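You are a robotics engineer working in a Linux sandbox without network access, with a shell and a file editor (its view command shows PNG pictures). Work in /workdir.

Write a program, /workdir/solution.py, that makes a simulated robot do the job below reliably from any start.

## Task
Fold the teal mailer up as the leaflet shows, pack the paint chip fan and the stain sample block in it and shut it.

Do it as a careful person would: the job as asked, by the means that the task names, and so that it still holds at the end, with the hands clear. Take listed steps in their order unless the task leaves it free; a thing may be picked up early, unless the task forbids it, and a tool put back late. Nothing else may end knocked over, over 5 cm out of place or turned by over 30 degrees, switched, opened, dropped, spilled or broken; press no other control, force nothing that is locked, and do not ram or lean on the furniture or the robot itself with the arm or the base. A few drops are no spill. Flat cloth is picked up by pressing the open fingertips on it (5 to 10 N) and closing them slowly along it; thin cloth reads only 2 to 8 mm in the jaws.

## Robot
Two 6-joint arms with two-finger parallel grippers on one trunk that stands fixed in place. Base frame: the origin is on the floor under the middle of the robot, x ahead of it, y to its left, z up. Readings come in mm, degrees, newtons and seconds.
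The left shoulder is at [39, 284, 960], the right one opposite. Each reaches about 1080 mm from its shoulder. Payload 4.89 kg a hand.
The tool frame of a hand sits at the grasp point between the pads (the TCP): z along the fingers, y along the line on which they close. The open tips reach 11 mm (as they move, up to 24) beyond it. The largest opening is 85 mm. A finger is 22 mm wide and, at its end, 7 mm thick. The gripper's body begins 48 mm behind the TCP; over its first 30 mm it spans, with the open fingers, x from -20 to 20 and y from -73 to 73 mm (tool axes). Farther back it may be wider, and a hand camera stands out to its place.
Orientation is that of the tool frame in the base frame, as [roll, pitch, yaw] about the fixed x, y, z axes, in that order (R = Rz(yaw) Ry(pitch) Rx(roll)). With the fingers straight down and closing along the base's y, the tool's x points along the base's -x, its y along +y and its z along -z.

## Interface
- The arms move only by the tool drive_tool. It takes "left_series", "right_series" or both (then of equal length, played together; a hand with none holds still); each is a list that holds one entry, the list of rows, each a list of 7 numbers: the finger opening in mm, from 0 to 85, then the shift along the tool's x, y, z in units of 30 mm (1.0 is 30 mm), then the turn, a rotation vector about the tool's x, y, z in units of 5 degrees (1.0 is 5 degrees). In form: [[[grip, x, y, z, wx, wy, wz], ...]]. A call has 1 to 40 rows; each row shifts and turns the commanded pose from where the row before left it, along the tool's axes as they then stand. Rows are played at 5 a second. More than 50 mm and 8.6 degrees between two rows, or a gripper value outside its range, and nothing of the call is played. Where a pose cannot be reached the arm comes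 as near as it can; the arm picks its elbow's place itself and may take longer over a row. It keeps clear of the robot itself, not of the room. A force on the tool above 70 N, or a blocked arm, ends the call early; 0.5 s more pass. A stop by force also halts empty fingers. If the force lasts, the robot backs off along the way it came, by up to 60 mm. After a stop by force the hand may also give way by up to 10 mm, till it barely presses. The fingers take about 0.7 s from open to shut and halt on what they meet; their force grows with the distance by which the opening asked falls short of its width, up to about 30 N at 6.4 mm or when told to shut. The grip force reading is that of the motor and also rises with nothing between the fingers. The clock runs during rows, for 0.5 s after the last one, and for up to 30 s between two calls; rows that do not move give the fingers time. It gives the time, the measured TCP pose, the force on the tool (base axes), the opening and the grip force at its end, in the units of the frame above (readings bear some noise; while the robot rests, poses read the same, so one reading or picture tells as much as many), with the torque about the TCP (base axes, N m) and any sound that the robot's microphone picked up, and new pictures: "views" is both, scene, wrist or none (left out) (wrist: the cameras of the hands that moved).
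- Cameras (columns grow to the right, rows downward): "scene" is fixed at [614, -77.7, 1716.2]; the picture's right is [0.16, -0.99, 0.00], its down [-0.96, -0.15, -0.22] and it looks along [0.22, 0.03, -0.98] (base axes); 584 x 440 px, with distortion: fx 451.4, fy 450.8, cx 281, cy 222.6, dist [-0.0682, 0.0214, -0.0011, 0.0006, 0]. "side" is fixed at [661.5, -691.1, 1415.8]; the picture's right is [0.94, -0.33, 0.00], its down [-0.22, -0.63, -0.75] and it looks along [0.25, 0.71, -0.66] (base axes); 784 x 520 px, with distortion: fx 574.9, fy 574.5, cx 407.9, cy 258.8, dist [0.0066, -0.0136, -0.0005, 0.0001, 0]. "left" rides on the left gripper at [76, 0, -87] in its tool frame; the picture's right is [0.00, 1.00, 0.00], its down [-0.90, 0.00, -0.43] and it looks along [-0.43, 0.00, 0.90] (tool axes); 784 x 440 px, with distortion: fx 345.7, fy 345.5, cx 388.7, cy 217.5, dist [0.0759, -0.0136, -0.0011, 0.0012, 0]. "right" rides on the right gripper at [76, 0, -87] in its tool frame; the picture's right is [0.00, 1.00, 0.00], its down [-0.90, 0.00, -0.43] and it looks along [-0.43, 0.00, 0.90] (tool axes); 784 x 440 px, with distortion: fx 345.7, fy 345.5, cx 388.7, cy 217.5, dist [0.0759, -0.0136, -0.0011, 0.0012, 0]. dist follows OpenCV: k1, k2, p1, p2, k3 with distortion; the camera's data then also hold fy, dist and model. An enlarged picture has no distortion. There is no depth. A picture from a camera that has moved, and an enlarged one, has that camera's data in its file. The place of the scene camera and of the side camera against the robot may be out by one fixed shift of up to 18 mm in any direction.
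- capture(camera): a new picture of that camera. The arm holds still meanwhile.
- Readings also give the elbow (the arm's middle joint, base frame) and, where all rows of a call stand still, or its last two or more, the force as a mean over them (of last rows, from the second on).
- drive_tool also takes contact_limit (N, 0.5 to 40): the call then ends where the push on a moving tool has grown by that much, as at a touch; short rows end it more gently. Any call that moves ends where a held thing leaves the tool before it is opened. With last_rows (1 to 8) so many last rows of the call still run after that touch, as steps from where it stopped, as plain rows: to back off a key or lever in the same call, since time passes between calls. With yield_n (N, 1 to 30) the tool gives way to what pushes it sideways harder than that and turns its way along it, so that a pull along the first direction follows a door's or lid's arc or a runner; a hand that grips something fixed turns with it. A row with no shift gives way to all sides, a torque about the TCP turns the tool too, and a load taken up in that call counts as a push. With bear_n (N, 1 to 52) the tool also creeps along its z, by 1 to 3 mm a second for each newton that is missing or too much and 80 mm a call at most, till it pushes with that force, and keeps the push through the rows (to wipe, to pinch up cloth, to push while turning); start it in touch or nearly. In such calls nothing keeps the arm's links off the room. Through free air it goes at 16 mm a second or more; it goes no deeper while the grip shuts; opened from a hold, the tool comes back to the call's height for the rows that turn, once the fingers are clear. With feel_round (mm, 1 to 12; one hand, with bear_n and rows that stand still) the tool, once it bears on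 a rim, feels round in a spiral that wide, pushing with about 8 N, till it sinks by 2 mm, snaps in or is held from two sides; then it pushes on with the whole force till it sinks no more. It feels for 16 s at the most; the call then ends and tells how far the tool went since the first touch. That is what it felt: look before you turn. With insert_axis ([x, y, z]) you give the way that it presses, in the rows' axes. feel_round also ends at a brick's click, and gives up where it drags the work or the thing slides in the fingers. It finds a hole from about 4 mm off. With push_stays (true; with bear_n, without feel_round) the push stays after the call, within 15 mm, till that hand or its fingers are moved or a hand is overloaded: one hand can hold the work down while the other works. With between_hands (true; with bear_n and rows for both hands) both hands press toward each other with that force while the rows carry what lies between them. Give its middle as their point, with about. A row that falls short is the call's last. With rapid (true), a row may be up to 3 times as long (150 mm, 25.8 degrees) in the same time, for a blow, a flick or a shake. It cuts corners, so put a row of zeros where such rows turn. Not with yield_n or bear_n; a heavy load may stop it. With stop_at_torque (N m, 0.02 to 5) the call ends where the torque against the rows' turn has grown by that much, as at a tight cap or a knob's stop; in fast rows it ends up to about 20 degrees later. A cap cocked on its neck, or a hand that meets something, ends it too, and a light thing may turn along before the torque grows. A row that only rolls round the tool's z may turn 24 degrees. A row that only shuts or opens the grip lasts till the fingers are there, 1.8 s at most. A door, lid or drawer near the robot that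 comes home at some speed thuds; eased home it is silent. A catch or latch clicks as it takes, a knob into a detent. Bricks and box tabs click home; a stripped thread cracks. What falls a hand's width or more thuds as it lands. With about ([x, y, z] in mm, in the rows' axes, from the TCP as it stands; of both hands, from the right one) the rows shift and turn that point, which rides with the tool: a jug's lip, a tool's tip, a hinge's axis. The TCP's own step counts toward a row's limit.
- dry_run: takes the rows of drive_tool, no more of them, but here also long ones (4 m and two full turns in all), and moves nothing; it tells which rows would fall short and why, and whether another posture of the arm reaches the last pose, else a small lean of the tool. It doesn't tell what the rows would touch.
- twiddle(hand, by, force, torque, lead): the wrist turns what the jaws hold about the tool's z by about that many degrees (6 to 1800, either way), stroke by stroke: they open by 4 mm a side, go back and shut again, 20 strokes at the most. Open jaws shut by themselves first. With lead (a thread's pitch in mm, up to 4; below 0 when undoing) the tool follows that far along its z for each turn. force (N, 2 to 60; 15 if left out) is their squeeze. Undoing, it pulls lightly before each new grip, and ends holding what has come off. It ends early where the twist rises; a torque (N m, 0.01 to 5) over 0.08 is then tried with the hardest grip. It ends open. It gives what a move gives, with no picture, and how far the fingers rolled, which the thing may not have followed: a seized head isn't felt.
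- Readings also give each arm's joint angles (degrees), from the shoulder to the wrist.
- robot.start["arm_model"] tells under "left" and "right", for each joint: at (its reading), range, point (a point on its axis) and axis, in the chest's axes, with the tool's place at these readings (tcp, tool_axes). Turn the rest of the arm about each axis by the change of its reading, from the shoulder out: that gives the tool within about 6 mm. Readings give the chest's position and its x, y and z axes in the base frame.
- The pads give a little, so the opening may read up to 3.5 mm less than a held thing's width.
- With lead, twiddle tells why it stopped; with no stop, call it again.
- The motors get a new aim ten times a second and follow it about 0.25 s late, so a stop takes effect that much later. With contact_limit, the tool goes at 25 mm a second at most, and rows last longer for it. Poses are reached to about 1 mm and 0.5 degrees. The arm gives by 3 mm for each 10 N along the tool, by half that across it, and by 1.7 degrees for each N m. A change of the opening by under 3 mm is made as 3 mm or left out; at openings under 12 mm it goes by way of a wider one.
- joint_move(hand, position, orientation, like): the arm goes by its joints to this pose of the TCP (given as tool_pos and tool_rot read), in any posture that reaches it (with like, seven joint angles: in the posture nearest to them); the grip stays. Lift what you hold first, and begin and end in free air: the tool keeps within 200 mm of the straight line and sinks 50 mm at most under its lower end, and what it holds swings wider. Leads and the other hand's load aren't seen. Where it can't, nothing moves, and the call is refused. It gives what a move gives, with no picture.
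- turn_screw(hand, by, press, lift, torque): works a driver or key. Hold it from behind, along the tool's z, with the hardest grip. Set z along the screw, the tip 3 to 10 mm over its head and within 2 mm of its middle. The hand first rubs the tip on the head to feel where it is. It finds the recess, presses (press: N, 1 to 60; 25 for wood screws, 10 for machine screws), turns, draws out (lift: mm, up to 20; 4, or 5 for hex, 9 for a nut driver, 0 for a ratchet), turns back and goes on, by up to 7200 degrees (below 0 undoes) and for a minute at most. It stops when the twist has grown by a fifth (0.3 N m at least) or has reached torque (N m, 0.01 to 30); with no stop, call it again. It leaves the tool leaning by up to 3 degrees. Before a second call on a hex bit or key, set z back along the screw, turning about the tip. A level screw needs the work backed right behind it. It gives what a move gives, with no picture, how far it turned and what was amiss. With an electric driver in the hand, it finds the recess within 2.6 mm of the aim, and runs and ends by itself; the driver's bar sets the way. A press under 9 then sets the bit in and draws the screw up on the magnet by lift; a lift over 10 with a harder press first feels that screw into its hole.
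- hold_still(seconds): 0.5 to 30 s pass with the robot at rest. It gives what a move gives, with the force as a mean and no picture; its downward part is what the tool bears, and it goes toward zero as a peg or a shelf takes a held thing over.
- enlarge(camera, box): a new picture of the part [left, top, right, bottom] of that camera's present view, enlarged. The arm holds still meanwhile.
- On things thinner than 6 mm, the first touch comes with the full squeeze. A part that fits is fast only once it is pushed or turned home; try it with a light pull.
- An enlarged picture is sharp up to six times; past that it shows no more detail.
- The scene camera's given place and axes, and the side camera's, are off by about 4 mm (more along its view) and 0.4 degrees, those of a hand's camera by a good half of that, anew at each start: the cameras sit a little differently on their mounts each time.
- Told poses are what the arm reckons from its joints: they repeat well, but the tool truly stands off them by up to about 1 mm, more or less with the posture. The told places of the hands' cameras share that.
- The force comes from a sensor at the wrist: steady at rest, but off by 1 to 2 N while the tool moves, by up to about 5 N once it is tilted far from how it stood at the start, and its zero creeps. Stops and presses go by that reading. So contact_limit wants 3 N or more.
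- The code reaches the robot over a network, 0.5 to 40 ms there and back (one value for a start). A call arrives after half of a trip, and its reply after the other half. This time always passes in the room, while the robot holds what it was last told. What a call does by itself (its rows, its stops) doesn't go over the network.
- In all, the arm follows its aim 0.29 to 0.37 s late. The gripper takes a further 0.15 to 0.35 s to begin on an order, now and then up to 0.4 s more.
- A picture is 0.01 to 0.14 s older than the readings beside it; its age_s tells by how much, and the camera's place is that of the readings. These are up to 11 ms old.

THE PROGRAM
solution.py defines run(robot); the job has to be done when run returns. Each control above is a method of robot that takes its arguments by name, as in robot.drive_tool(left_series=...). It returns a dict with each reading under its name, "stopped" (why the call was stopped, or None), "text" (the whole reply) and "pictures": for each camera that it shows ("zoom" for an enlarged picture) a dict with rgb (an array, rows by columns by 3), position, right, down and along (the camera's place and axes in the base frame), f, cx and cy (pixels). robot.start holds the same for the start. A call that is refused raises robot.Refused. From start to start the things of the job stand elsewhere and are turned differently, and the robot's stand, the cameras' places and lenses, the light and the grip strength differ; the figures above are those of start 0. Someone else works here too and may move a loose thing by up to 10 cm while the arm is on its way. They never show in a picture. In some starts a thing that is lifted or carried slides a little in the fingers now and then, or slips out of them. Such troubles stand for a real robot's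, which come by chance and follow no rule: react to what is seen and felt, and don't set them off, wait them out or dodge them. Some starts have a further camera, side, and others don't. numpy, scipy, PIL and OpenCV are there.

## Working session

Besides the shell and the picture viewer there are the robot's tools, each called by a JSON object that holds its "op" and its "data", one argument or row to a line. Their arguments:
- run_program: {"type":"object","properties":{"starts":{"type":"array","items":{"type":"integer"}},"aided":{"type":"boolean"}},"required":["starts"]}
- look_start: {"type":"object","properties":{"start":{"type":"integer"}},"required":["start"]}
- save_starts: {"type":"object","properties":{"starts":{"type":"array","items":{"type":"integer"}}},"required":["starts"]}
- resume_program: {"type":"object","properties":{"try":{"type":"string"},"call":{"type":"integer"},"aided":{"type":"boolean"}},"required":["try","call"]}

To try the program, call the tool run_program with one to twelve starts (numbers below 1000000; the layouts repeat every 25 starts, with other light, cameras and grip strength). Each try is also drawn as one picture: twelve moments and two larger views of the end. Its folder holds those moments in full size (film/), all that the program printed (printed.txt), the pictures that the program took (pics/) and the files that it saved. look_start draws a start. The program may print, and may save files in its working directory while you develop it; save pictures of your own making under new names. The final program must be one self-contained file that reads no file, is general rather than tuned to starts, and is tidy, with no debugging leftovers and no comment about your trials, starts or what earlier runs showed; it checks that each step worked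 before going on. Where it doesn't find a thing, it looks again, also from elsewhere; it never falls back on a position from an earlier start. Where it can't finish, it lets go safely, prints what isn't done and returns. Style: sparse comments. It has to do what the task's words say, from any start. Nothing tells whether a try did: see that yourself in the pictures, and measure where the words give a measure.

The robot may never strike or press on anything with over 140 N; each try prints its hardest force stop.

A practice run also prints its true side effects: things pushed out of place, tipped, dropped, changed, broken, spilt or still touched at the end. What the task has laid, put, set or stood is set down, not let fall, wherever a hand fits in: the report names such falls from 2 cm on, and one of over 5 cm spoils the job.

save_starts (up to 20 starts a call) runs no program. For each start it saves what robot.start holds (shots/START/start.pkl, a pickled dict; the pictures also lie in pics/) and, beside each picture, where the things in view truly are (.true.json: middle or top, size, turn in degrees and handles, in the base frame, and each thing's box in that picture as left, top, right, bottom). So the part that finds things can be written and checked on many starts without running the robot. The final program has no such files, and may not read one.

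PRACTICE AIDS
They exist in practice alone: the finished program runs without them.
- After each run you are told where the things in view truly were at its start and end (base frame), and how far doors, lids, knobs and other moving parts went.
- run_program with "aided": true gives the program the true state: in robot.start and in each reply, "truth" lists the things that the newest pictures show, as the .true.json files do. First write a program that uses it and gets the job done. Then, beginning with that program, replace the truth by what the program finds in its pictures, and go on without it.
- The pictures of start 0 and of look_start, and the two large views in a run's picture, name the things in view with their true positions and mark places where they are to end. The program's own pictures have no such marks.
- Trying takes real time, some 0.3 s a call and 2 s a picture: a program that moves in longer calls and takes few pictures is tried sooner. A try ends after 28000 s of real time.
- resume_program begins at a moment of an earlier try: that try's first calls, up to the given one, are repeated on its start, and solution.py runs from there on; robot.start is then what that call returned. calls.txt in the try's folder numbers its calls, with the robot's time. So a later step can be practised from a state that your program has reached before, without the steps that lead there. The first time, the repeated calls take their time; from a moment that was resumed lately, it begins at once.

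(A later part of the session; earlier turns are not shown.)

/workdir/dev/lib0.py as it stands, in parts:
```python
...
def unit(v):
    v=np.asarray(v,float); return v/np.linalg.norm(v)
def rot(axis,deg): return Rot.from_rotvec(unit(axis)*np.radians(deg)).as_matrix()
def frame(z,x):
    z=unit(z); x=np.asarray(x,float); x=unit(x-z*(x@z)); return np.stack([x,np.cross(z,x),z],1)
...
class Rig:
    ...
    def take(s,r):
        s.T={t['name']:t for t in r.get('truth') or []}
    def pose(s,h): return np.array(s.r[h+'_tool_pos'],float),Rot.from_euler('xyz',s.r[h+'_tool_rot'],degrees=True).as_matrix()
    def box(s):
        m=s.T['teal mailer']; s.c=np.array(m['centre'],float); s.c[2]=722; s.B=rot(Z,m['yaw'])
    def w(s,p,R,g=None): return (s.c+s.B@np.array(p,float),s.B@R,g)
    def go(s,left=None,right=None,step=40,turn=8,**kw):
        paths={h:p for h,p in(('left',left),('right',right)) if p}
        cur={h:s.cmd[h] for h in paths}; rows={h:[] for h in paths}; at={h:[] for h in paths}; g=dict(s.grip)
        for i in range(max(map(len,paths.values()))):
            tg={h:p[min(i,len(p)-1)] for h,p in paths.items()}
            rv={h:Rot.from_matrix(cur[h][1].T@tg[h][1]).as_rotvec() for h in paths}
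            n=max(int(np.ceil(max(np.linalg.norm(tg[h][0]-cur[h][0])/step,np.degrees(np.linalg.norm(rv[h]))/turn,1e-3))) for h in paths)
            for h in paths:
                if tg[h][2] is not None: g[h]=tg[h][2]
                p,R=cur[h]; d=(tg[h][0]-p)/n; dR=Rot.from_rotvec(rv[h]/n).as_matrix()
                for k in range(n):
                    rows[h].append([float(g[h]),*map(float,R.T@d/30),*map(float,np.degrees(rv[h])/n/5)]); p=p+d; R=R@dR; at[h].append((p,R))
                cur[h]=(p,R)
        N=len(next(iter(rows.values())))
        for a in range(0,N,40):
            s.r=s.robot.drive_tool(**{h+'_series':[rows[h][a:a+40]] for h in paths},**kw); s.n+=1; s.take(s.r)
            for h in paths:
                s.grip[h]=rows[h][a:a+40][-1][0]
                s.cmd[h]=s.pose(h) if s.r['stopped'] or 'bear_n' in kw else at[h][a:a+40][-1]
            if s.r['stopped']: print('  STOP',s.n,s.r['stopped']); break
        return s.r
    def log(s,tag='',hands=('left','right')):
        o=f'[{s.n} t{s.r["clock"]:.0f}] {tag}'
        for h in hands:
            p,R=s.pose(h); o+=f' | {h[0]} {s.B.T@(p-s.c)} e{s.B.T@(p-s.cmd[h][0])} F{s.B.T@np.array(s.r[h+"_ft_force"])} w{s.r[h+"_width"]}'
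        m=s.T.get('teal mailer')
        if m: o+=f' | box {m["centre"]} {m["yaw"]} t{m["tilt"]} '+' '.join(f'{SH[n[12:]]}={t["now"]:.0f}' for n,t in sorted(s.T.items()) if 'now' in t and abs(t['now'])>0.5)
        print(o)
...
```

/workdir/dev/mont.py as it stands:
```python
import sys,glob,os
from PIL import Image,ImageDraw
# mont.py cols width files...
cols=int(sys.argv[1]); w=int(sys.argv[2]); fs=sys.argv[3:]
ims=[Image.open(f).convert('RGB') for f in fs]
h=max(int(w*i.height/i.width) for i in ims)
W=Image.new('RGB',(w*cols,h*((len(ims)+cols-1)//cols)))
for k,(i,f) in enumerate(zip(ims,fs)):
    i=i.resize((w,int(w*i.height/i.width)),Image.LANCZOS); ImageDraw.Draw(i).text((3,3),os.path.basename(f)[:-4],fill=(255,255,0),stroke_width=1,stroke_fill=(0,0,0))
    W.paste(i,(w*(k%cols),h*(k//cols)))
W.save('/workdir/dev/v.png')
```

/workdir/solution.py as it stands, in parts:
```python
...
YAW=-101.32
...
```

View /workdir/dev/v.png

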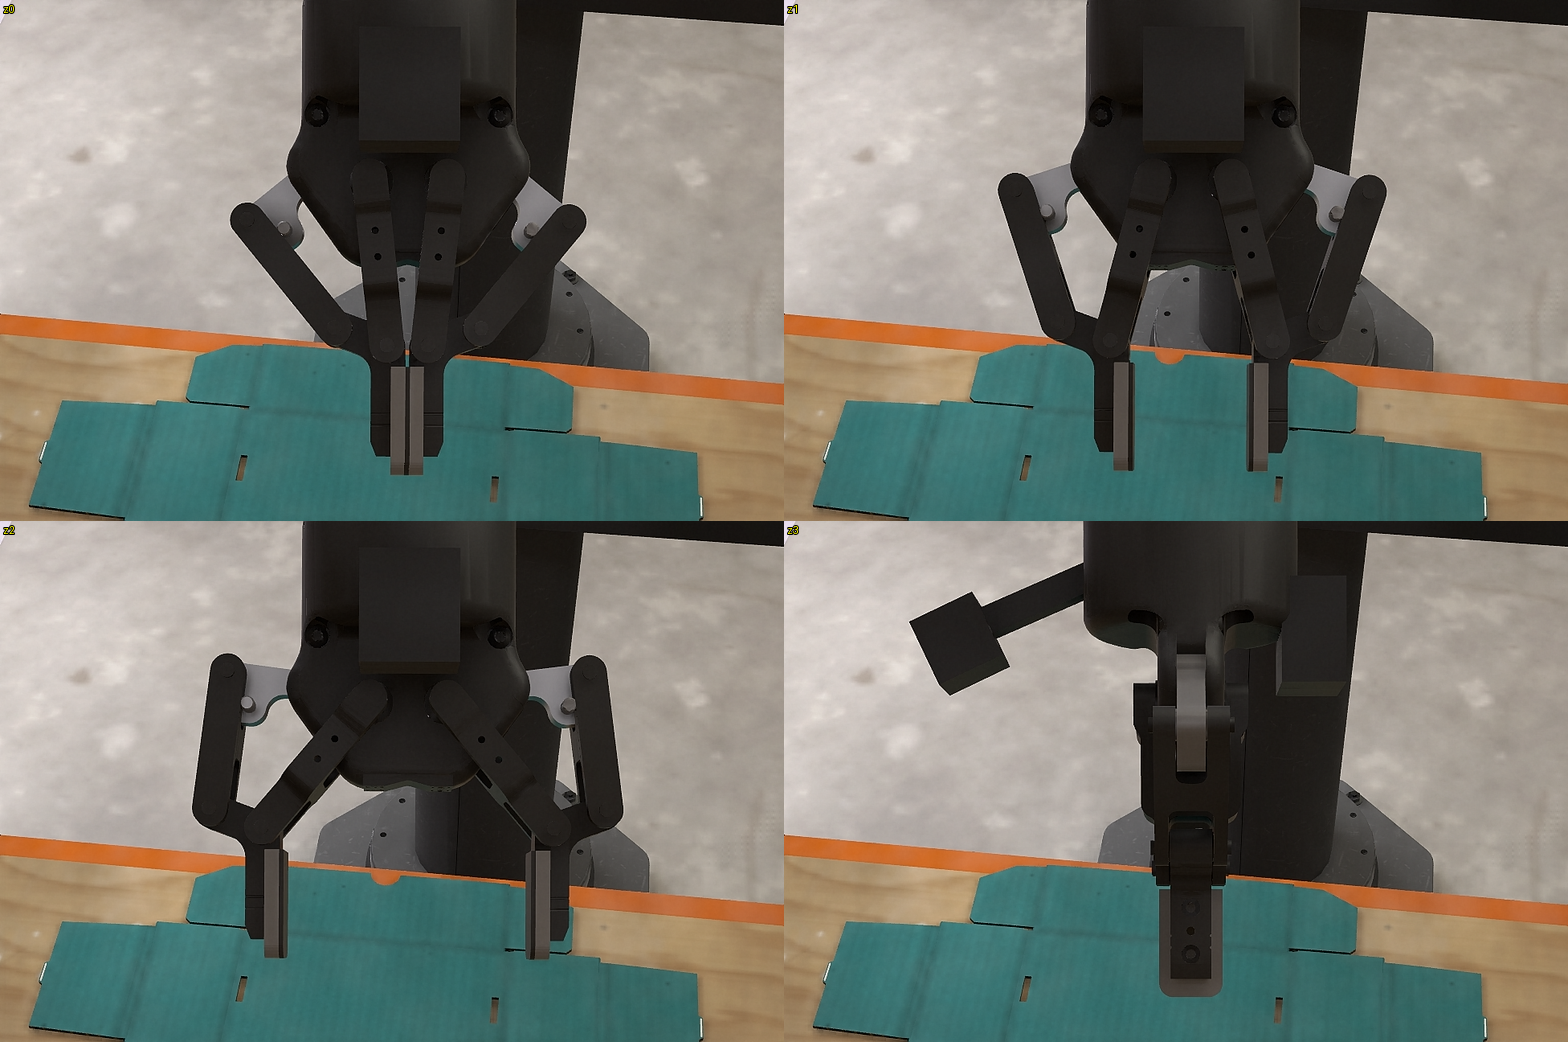

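```bash
cd /workdir
cat > dev/e2.py <<'E'
def edge_pose(g,H,out,L,ang,lean,up=1.0,push=0.0,w=0):
    # pad side (tool -x) against flap edge; contact is 'up' mm above the tip
    out=unit(out); a=np.radians(ang); l=np.radians(lean)
    d=out*np.cos(a)+Z*np.sin(a); n=out*np.sin(a)-Z*np.cos(a)
    C=np.array(H,float)+d*(L-push)+n*1.4*min(1,ang/10)
    zt=-(Z*np.cos(l)+out*np.sin(l)); R=frame(zt,out)
    return g.w(C+R[:,0]*11+zt*(up-24.1),R,w)
def run(robot):
    g=Rig(robot); g.box(); g.cams=robot.start['pictures']; g.log()
    g.B=rot(Z,YAW)
    DL=frame(rot(Y,-25)@-Z,-Y); D=frame(-Z,-Y)
    H=[45,-51.4,1.4]
    g.go(left=[g.w([-70,20,60],DL,0)],right=[g.w([45,-132,60],D,0)])
    g.go(left=[g.w([-70,20,34],DL,0)],right=[g.w([45,-132,30],D,0)])
    g.go(left=[g.w([-70,20,20],DL)],step=2,contact_limit=4); g.log('touch',['left'])
    p,R=g.cmd['left']; g.go(left=[(p-6*Z,R,None)]); g.log('press',['left'])
    g.go(right=[g.w([45,-132,15],D,0)],step=2,contact_limit=3); g.log('table',['right'])
    g.c[2]=g.pose('right')[0][2]-24.1
    for push in(-6,-2,0,1,2):
        g.go(right=[edge_pose(g,H,-Y,62.8,0,0,push=push)],views='wrist' if push==2 else 'none'); g.log(f'push{push}',['right'])
    for a in(5,10,20,30,40,50,60):
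        g.go(right=[edge_pose(g,H,-Y,62.8,b,max(0,b-10)*.6,up=1+max(0,b-15)*.3,push=2) for b in(a-3,a)]+[edge_pose(g,H,-Y,62.8,a,max(0,a-10)*.6,up=1+max(0,a-15)*.3,push=2)]*2); g.log(f'a{a}',['right'])
    for a in(75,90,105,120,135):
        g.go(right=[edge_pose(g,H,-Y,62.8,b,min(30,80-b) if b<100 else -20,up=12) for b in np.arange(60,a+1,7.5)]); g.log(f'a{a}',['right'])
        g.go(right=[edge_pose(g,H,-Y,62.8,b,min(30,80-b) if b<100 else -20,up=12,push=-4) for b in np.arange(a,29,-7.5)]); g.log(f'rel',['right'])
    for k in range(3):
        g.r=robot.hold_still(seconds=5); g.take(g.r); g.log('wait',[])
E
python3 -c "
import pickle,numpy as np
for s,(c,a) in pickle.load(open('dev/poses.pkl','rb')).items(): print(s,round(np.degrees(a),1),end='; ')"; (cat dev/lib0.py; python3 -c "
import pickle,numpy as np
print('YAW=%.2f'%np.degrees(pickle.load(open('dev/poses.pkl','rb'))[13][1]))"; cat dev/e2.py) > solution.py
```

```text
0 -125.8; 1 -119.5; 2 -72.1; 3 -147.5; 4 -68.4; 5 113.9; 6 114.2; 7 152.0; 8 -59.6; 9 -73.1; 10 -134.2; 11 -89.2; 12 -55.2; 13 -101.3; 14 -65.0; 15 22.1; 16 -120.6; 17 -53.7; 18 -29.7; 19 -76.2; 20 -53.2; 21 131.2; 22 -51.6; 23 -9.2; 24 -106.1; 
```

{"op": "run_program", "data": {
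  "starts": [13],
  "aided": true
}}

```text
start 13: the program ran to its end; ended at 67 s after 30 calls; force stops 0; side effects: wj mailer is still touched; picture: runs/005_start13/film.png
truly, at the start (base frame, mm): teal mailer middle [760.0, 0.0, 723.0], turned -101.0 degrees; paint chip fan middle [800.0, 293.0, 731.0], turned -37.0 degrees; teal mailer inside top [764.0, -1.0, 725.0], turned -101.0 degrees; stain sample block middle [787.0, -381.0, 731.0], turned 10.0 degrees; teal mailer left inner wall middle [798.0, 190.0, 723.0], turned to -0.0 degrees (shut 90.0, open 0.0); teal mailer left wall top middle [791.0, 157.0, 723.0], turned to -0.0 degrees (shut 90.0, open 0.0); teal mailer left front ear middle [702.0, 126.0, 723.0], turned to -0.0 degrees (shut 90.0, open 0.0); teal mailer left outer wall middle [784.0, 122.0, 723.0], turned to -0.0 degrees (shut 90.0, open 0.0); teal mailer left back ear middle [862.0, 94.0, 723.0], turned to 0.0 degrees (shut 90.0, open 0.0); teal mailer front wall middle [679.0, 16.0, 723.0], turned to 0.0 degrees (shut 90.0, open 0.0); teal mailer left lid wing middle [942.0, 71.0, 723.0], turned to 0.0 degrees (shut 90.0, open 0.0); teal mailer back wall middle [842.0, -17.0, 723.0], turned to -0.0 degrees (shut 90.0, open 0.0)
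truly, at the end (base frame, mm): teal mailer middle [762.0, -1.0, 723.0], turned -100.0 degrees; paint chip fan middle [800.0, 293.0, 731.0], turned -37.0 degrees; teal mailer inside top [766.0, -1.0, 725.0], turned -100.0 degrees; stain sample block middle [787.0, -381.0, 731.0], turned 10.0 degrees; teal mailer left outer wall middle [784.0, 122.0, 724.0], turned to 0.0 degrees (shut 90.0, open 0.0); teal mailer front wall middle [681.0, 14.0, 724.0], turned to 0.1 degrees (shut 90.0, open 0.0); teal mailer left back ear middle [862.0, 95.0, 724.0], turned to 0.0 degrees (shut 90.0, open 0.0); teal mailer right front ear middle [662.0, -97.0, 724.0], turned to 0.0 degrees (shut 90.0, open 0.0); teal mailer left wall top middle [791.0, 157.0, 724.0], turned to -0.0 degrees (shut 90.0, open 0.0); teal mailer back wall middle [844.0, -16.0, 723.0], turned to -0.0 degrees (shut 90.0, open 0.0); teal mailer left front ear middle [702.0, 125.0, 724.0], turned to 0.0 degrees (shut 90.0, open 0.0); teal mailer left inner wall middle [797.0, 190.0, 724.0], turned to -0.0 degrees (shut 90.0, open 0.0); teal mailer left lid wing middle [942.0, 73.0, 724.0], turned to 0.0 degrees (shut 90.0, open 0.0); teal mailer right outer wall middle [740.0, -124.0, 724.0], turned to 0.0 degrees (shut 90.0, open 0.0); teal mailer lid middle [924.0, -30.0, 723.0], turned to 0.0 degrees (shut 90.0, open 0.0); teal mailer right wall top middle [733.0, -158.0, 724.0], turned to -0.0 degrees (shut 90.0, open 0.0)
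truly, parts that move: teal mailer left inner wall turns from 90 (shut) to 0 (open) degrees: -0 at the start, -0 to -0 on the way, -0 at the end; teal mailer left wall top turns from 90 (shut) to 0 (open) degrees: -0 at the start, -0 to -0 on the way, -0 at the end; teal mailer left front ear turns from 90 (shut) to 0 (open) degrees: -0 at the start, -0 to -0 on the way, 0 at the end; teal mailer left outer wall turns from 90 (shut) to 0 (open) degrees: -0 at the start, -0 to -0 on the way, 0 at the end; teal mailer left back ear turns from 90 (shut) to 0 (open) degrees: 0 at the start, 0 to 0 on the way, 0 at the end; teal mailer front wall turns from 90 (shut) to 0 (open) degrees: 0 at the start, 0 to 0.1 on the way, 0.1 at the end; teal mailer left lid wing turns from 90 (shut) to 0 (open) degrees: 0 at the start, 0 to 0 on the way, 0 at the end; teal mailer back wall turns from 90 (shut) to 0 (open) degrees: -0 at the start, -0 to -0 on the way, -0 at the end
] push0 | r [  45.7 -124.8   24.2] e[ 0.7  0.4 -0.3] F[ 0.2 -1.6  0.2] w0.0 | box [760.0, 0.0, 723.0] -101.0 t0 
[9 t14] push1 | r [  44.7 -124.3   24.3] e[-0.3 -0.1 -0.2] F[ 0.7 -1.7 -0.5] w0.0 | box [761.0, 0.0, 723.0] -101.0 t0 
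[10 t15] push2 | r [  45.3 -122.7   24.5] e[0.3 0.5 0. ] F[ 0.7 -2.2  0.2] w0.0 | box [762.0, 0.0, 723.0] -100.0 t0 
[11 t17] a5 | r [  45.2 -122.7   28.7] e[ 0.2  0.3 -0.4] F[ 0.5 -0.4  0. ] w0.0 | box [762.0, -1.0, 723.0] -100.0 t0 
[12 t18] a10 | r [  45.  -121.5   33.9] e[0.  1.  0.2] F[ 0.4 -0.4  0.1] w0.0 | box [762.0, -1.0, 723.0] -100.0 t0 
[13 t19] a20 | r [  45.2 -121.8   41.4] e[0.2 0.4 0.2] F[ 0.4 -0.1 -0.3] w0.0 | box [762.0, -1.0, 723.0] -100.0 t0 
[14 t21] a30 | r [  45.3 -118.7   46.4] e[ 0.3  0.7 -0.1] F[-0.3  0.  -0.6] w0.0 | box [762.0, -1.0, 723.0] -100.0 t0 
[15 t22] a40 | r [  45.4 -113.5   50.2] e[ 0.4  0.7 -0.6] F[-0.1 -0.3 -0.3] w0.0 | box [762.0, -1.0, 723.0] -100.0 t0 
[16 t24] a50 | r [  45.3 -106.2   54.2] e[0.3 0.6 0.1] F[ 0.6 -0.5 -0.4] w0.0 | box [762.0, -1.0, 723.0] -100.0 t0 
[17 t25] a60 | r [ 44.7 -96.9  55.9] e[-0.3  0.4 -0.3] F[ 0.7 -0.6 -0.3] w0.0 | box [762.0, -1.0, 723.0] -100.0 t0 
[18 t26] a75 | r [ 45.3 -80.3  72.3] e[ 0.3  0.8 -0.5] F[ 0.7 -0.4 -0.3] w0.0 | box [762.0, -1.0, 723.0] -100.0 t0 
[19 t28] rel | r [  44.7 -124.6   38.2] e[-0.3  0.9 -0.4] F[ 0.8 -0.4 -0.4] w0.0 | box [762.0, -1.0, 723.0] -100.0 t0 
[20 t30] a90 | r [ 45.4 -60.3  78.2] e[0.4 1.3 0.2] F[ 0.1 -0.4 -0.5] w0.0 | box [762.0, -1.0, 723.0] -100.0 t0 
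[21 t33] rel | r [  45.  -125.5   38.2] e[ 0.   0.  -0.4] F[ 0.8 -0.6  0. ] w0.0 | box [762.0, -1.0, 723.0] -100.0 t0 
[22 t35] a105 | r [ 44.8 -42.7  77.6] e[-0.2 -0.   0. ] F[ 0.5 -0.5  0. ] w0.0 | box [762.0, -1.0, 723.0] -100.0 t0 
[23 t38] rel | r [  44.7 -124.9   38. ] e[-0.3  0.7 -0.6] F[ 0.5 -0.2 -0.5] w0.0 | box [762.0, -1.0, 723.0] -100.0 t0 
[24 t40] a120 | r [ 45.2 -26.9  70.9] e[ 0.2  0.6 -0.7] F[ 0.5 -0.2  0.4] w0.0 | box [762.0, -1.0, 723.0] -100.0 t0 
[25 t44] rel | r [  45.  -124.5   37.9] e[ 0.   1.  -0.7] F[ 0.8 -0.3 -0.3] w0.0 | box [762.0, -1.0, 723.0] -100.0 t0 
[26 t47] a135 | r [ 45.  -13.5  61.5] e[ 0.   0.7 -0.4] F[ 0.7 -0.6  0.2] w0.0 | box [762.0, -1.0, 723.0] -100.0 t0 
[27 t50] rel | r [  45.1 -125.    37.7] e[ 0.1  0.5 -0.9] F[ 0.7 -0.1 -0.6] w0.0 | box [762.0, -1.0, 723.0] -100.0 t0 
[27 t56] wait | box [762.0, -1.0, 723.0] -100.0 t0 
[27 t61] wait | box [762.0, -1.0, 723.0] -100.0 t0 
[27 t67] wait | box [762.0, -1.0, 723.0] -100.0 t0
```

```bash
cd /workdir; grep -E '^\[' runs/005_start13/printed.txt | head -8; ls runs/005_start13/pics runs/005_start13/film; python3 dev/mont.py 2 784 runs/005_start13/pics/*1_right.png runs/005_start13/film/03*
```

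```text
[0 t0]  | l [-303.2 -124.6  247.3] e[0. 0. 0.] F[0. 0. 0.] w85.2 | r [ 682.6 -249.1  249.5] e[0. 0. 0.] F[0. 0. 0.] w85.2 | box [760.0, 0.0, 723.0] -101.0 t0 
[3 t8] touch | l [-70.3  19.5  26.1] e[0. 0. 0.] F[0.1 0.6 1.6] w0.0 | box [760.0, 0.0, 723.0] -101.0 t0 
[4 t9] press | l [-70.3  19.5  25.3] e[0.  0.  5.2] F[ 0.6 -2.4 10.6] w0.0 | box [760.0, 0.0, 723.0] -101.0 t0 
[5 t11] table | r [  44.9 -132.1   23.7] e[0. 0. 0.] F[-0.3 -0.3  0.4] w0.0 | box [760.0, 0.0, 723.0] -101.0 t0 
[6 t12] push-6 | r [  44.7 -130.6   23.9] e[-0.3  0.6 -0.6] F[ 0.7 -1.   1. ] w0.0 | box [760.0, 0.0, 723.0] -101.0 t0 
[7 t13] push-2 | r [  45.3 -126.9   24. ] e[ 0.3  0.3 -0.5] F[ 0.3 -0.5 -0.1] w0.0 | box [760.0, 0.0, 723.0] -101.0 t0 
[8 t14] push0 | r [  45.7 -124.8   24.2] e[ 0.7  0.4 -0.3] F[ 0.2 -1.6  0.2] w0.0 | box [760.0, 0.0, 723.0] -101.0 t0 
[9 t14] push1 | r [  44.7 -124.3   24.3] e[-0.3 -0.1 -0.2] F[ 0.7 -1.7 -0.5] w0.0 | box [761.0, 0.0, 723.0] -101.0 t0 
runs/005_start13/film:
00_0s.png
01_7s.png
02_12s.png
03_18s.png
04_24s.png
05_30s.png
06_44s.png
07_50s.png
08_56s.png
09_61s.png
10_67s.png
11_67s.png

runs/005_start13/pics:
000_left.json
000_left.png
000_right.json
000_right.png
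000_scene.json
000_scene.png
000_side.json
000_side.png
012_right.json
012_right.pngTraceback (most recent call last):
  File "/workdir/dev/mont.py", line 5, in <module>
    ims=[Image.open(f).convert('RGB') for f in fs]
         ~~~~~~~~~~^^^
    fp = builtins.open(filename, "rb")
FileNotFoundError: [Errno 2] No such file or directory: 'runs/005_start13/pics/*1_right.png'
```

View /workdir/dev/v.png

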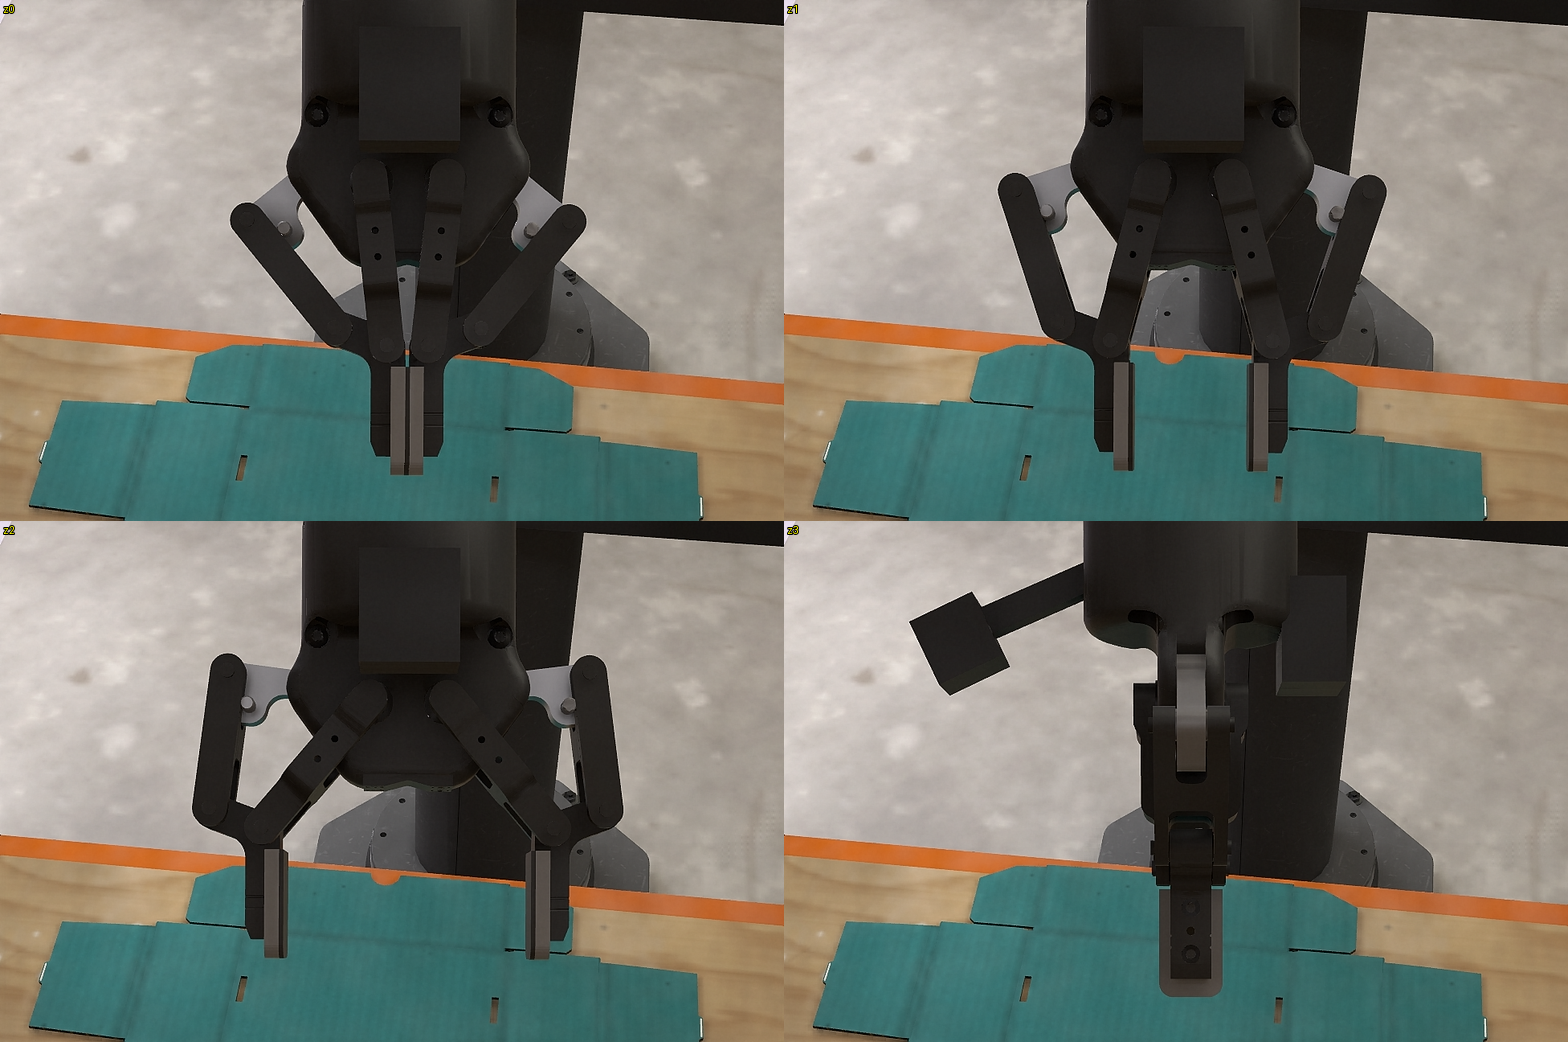

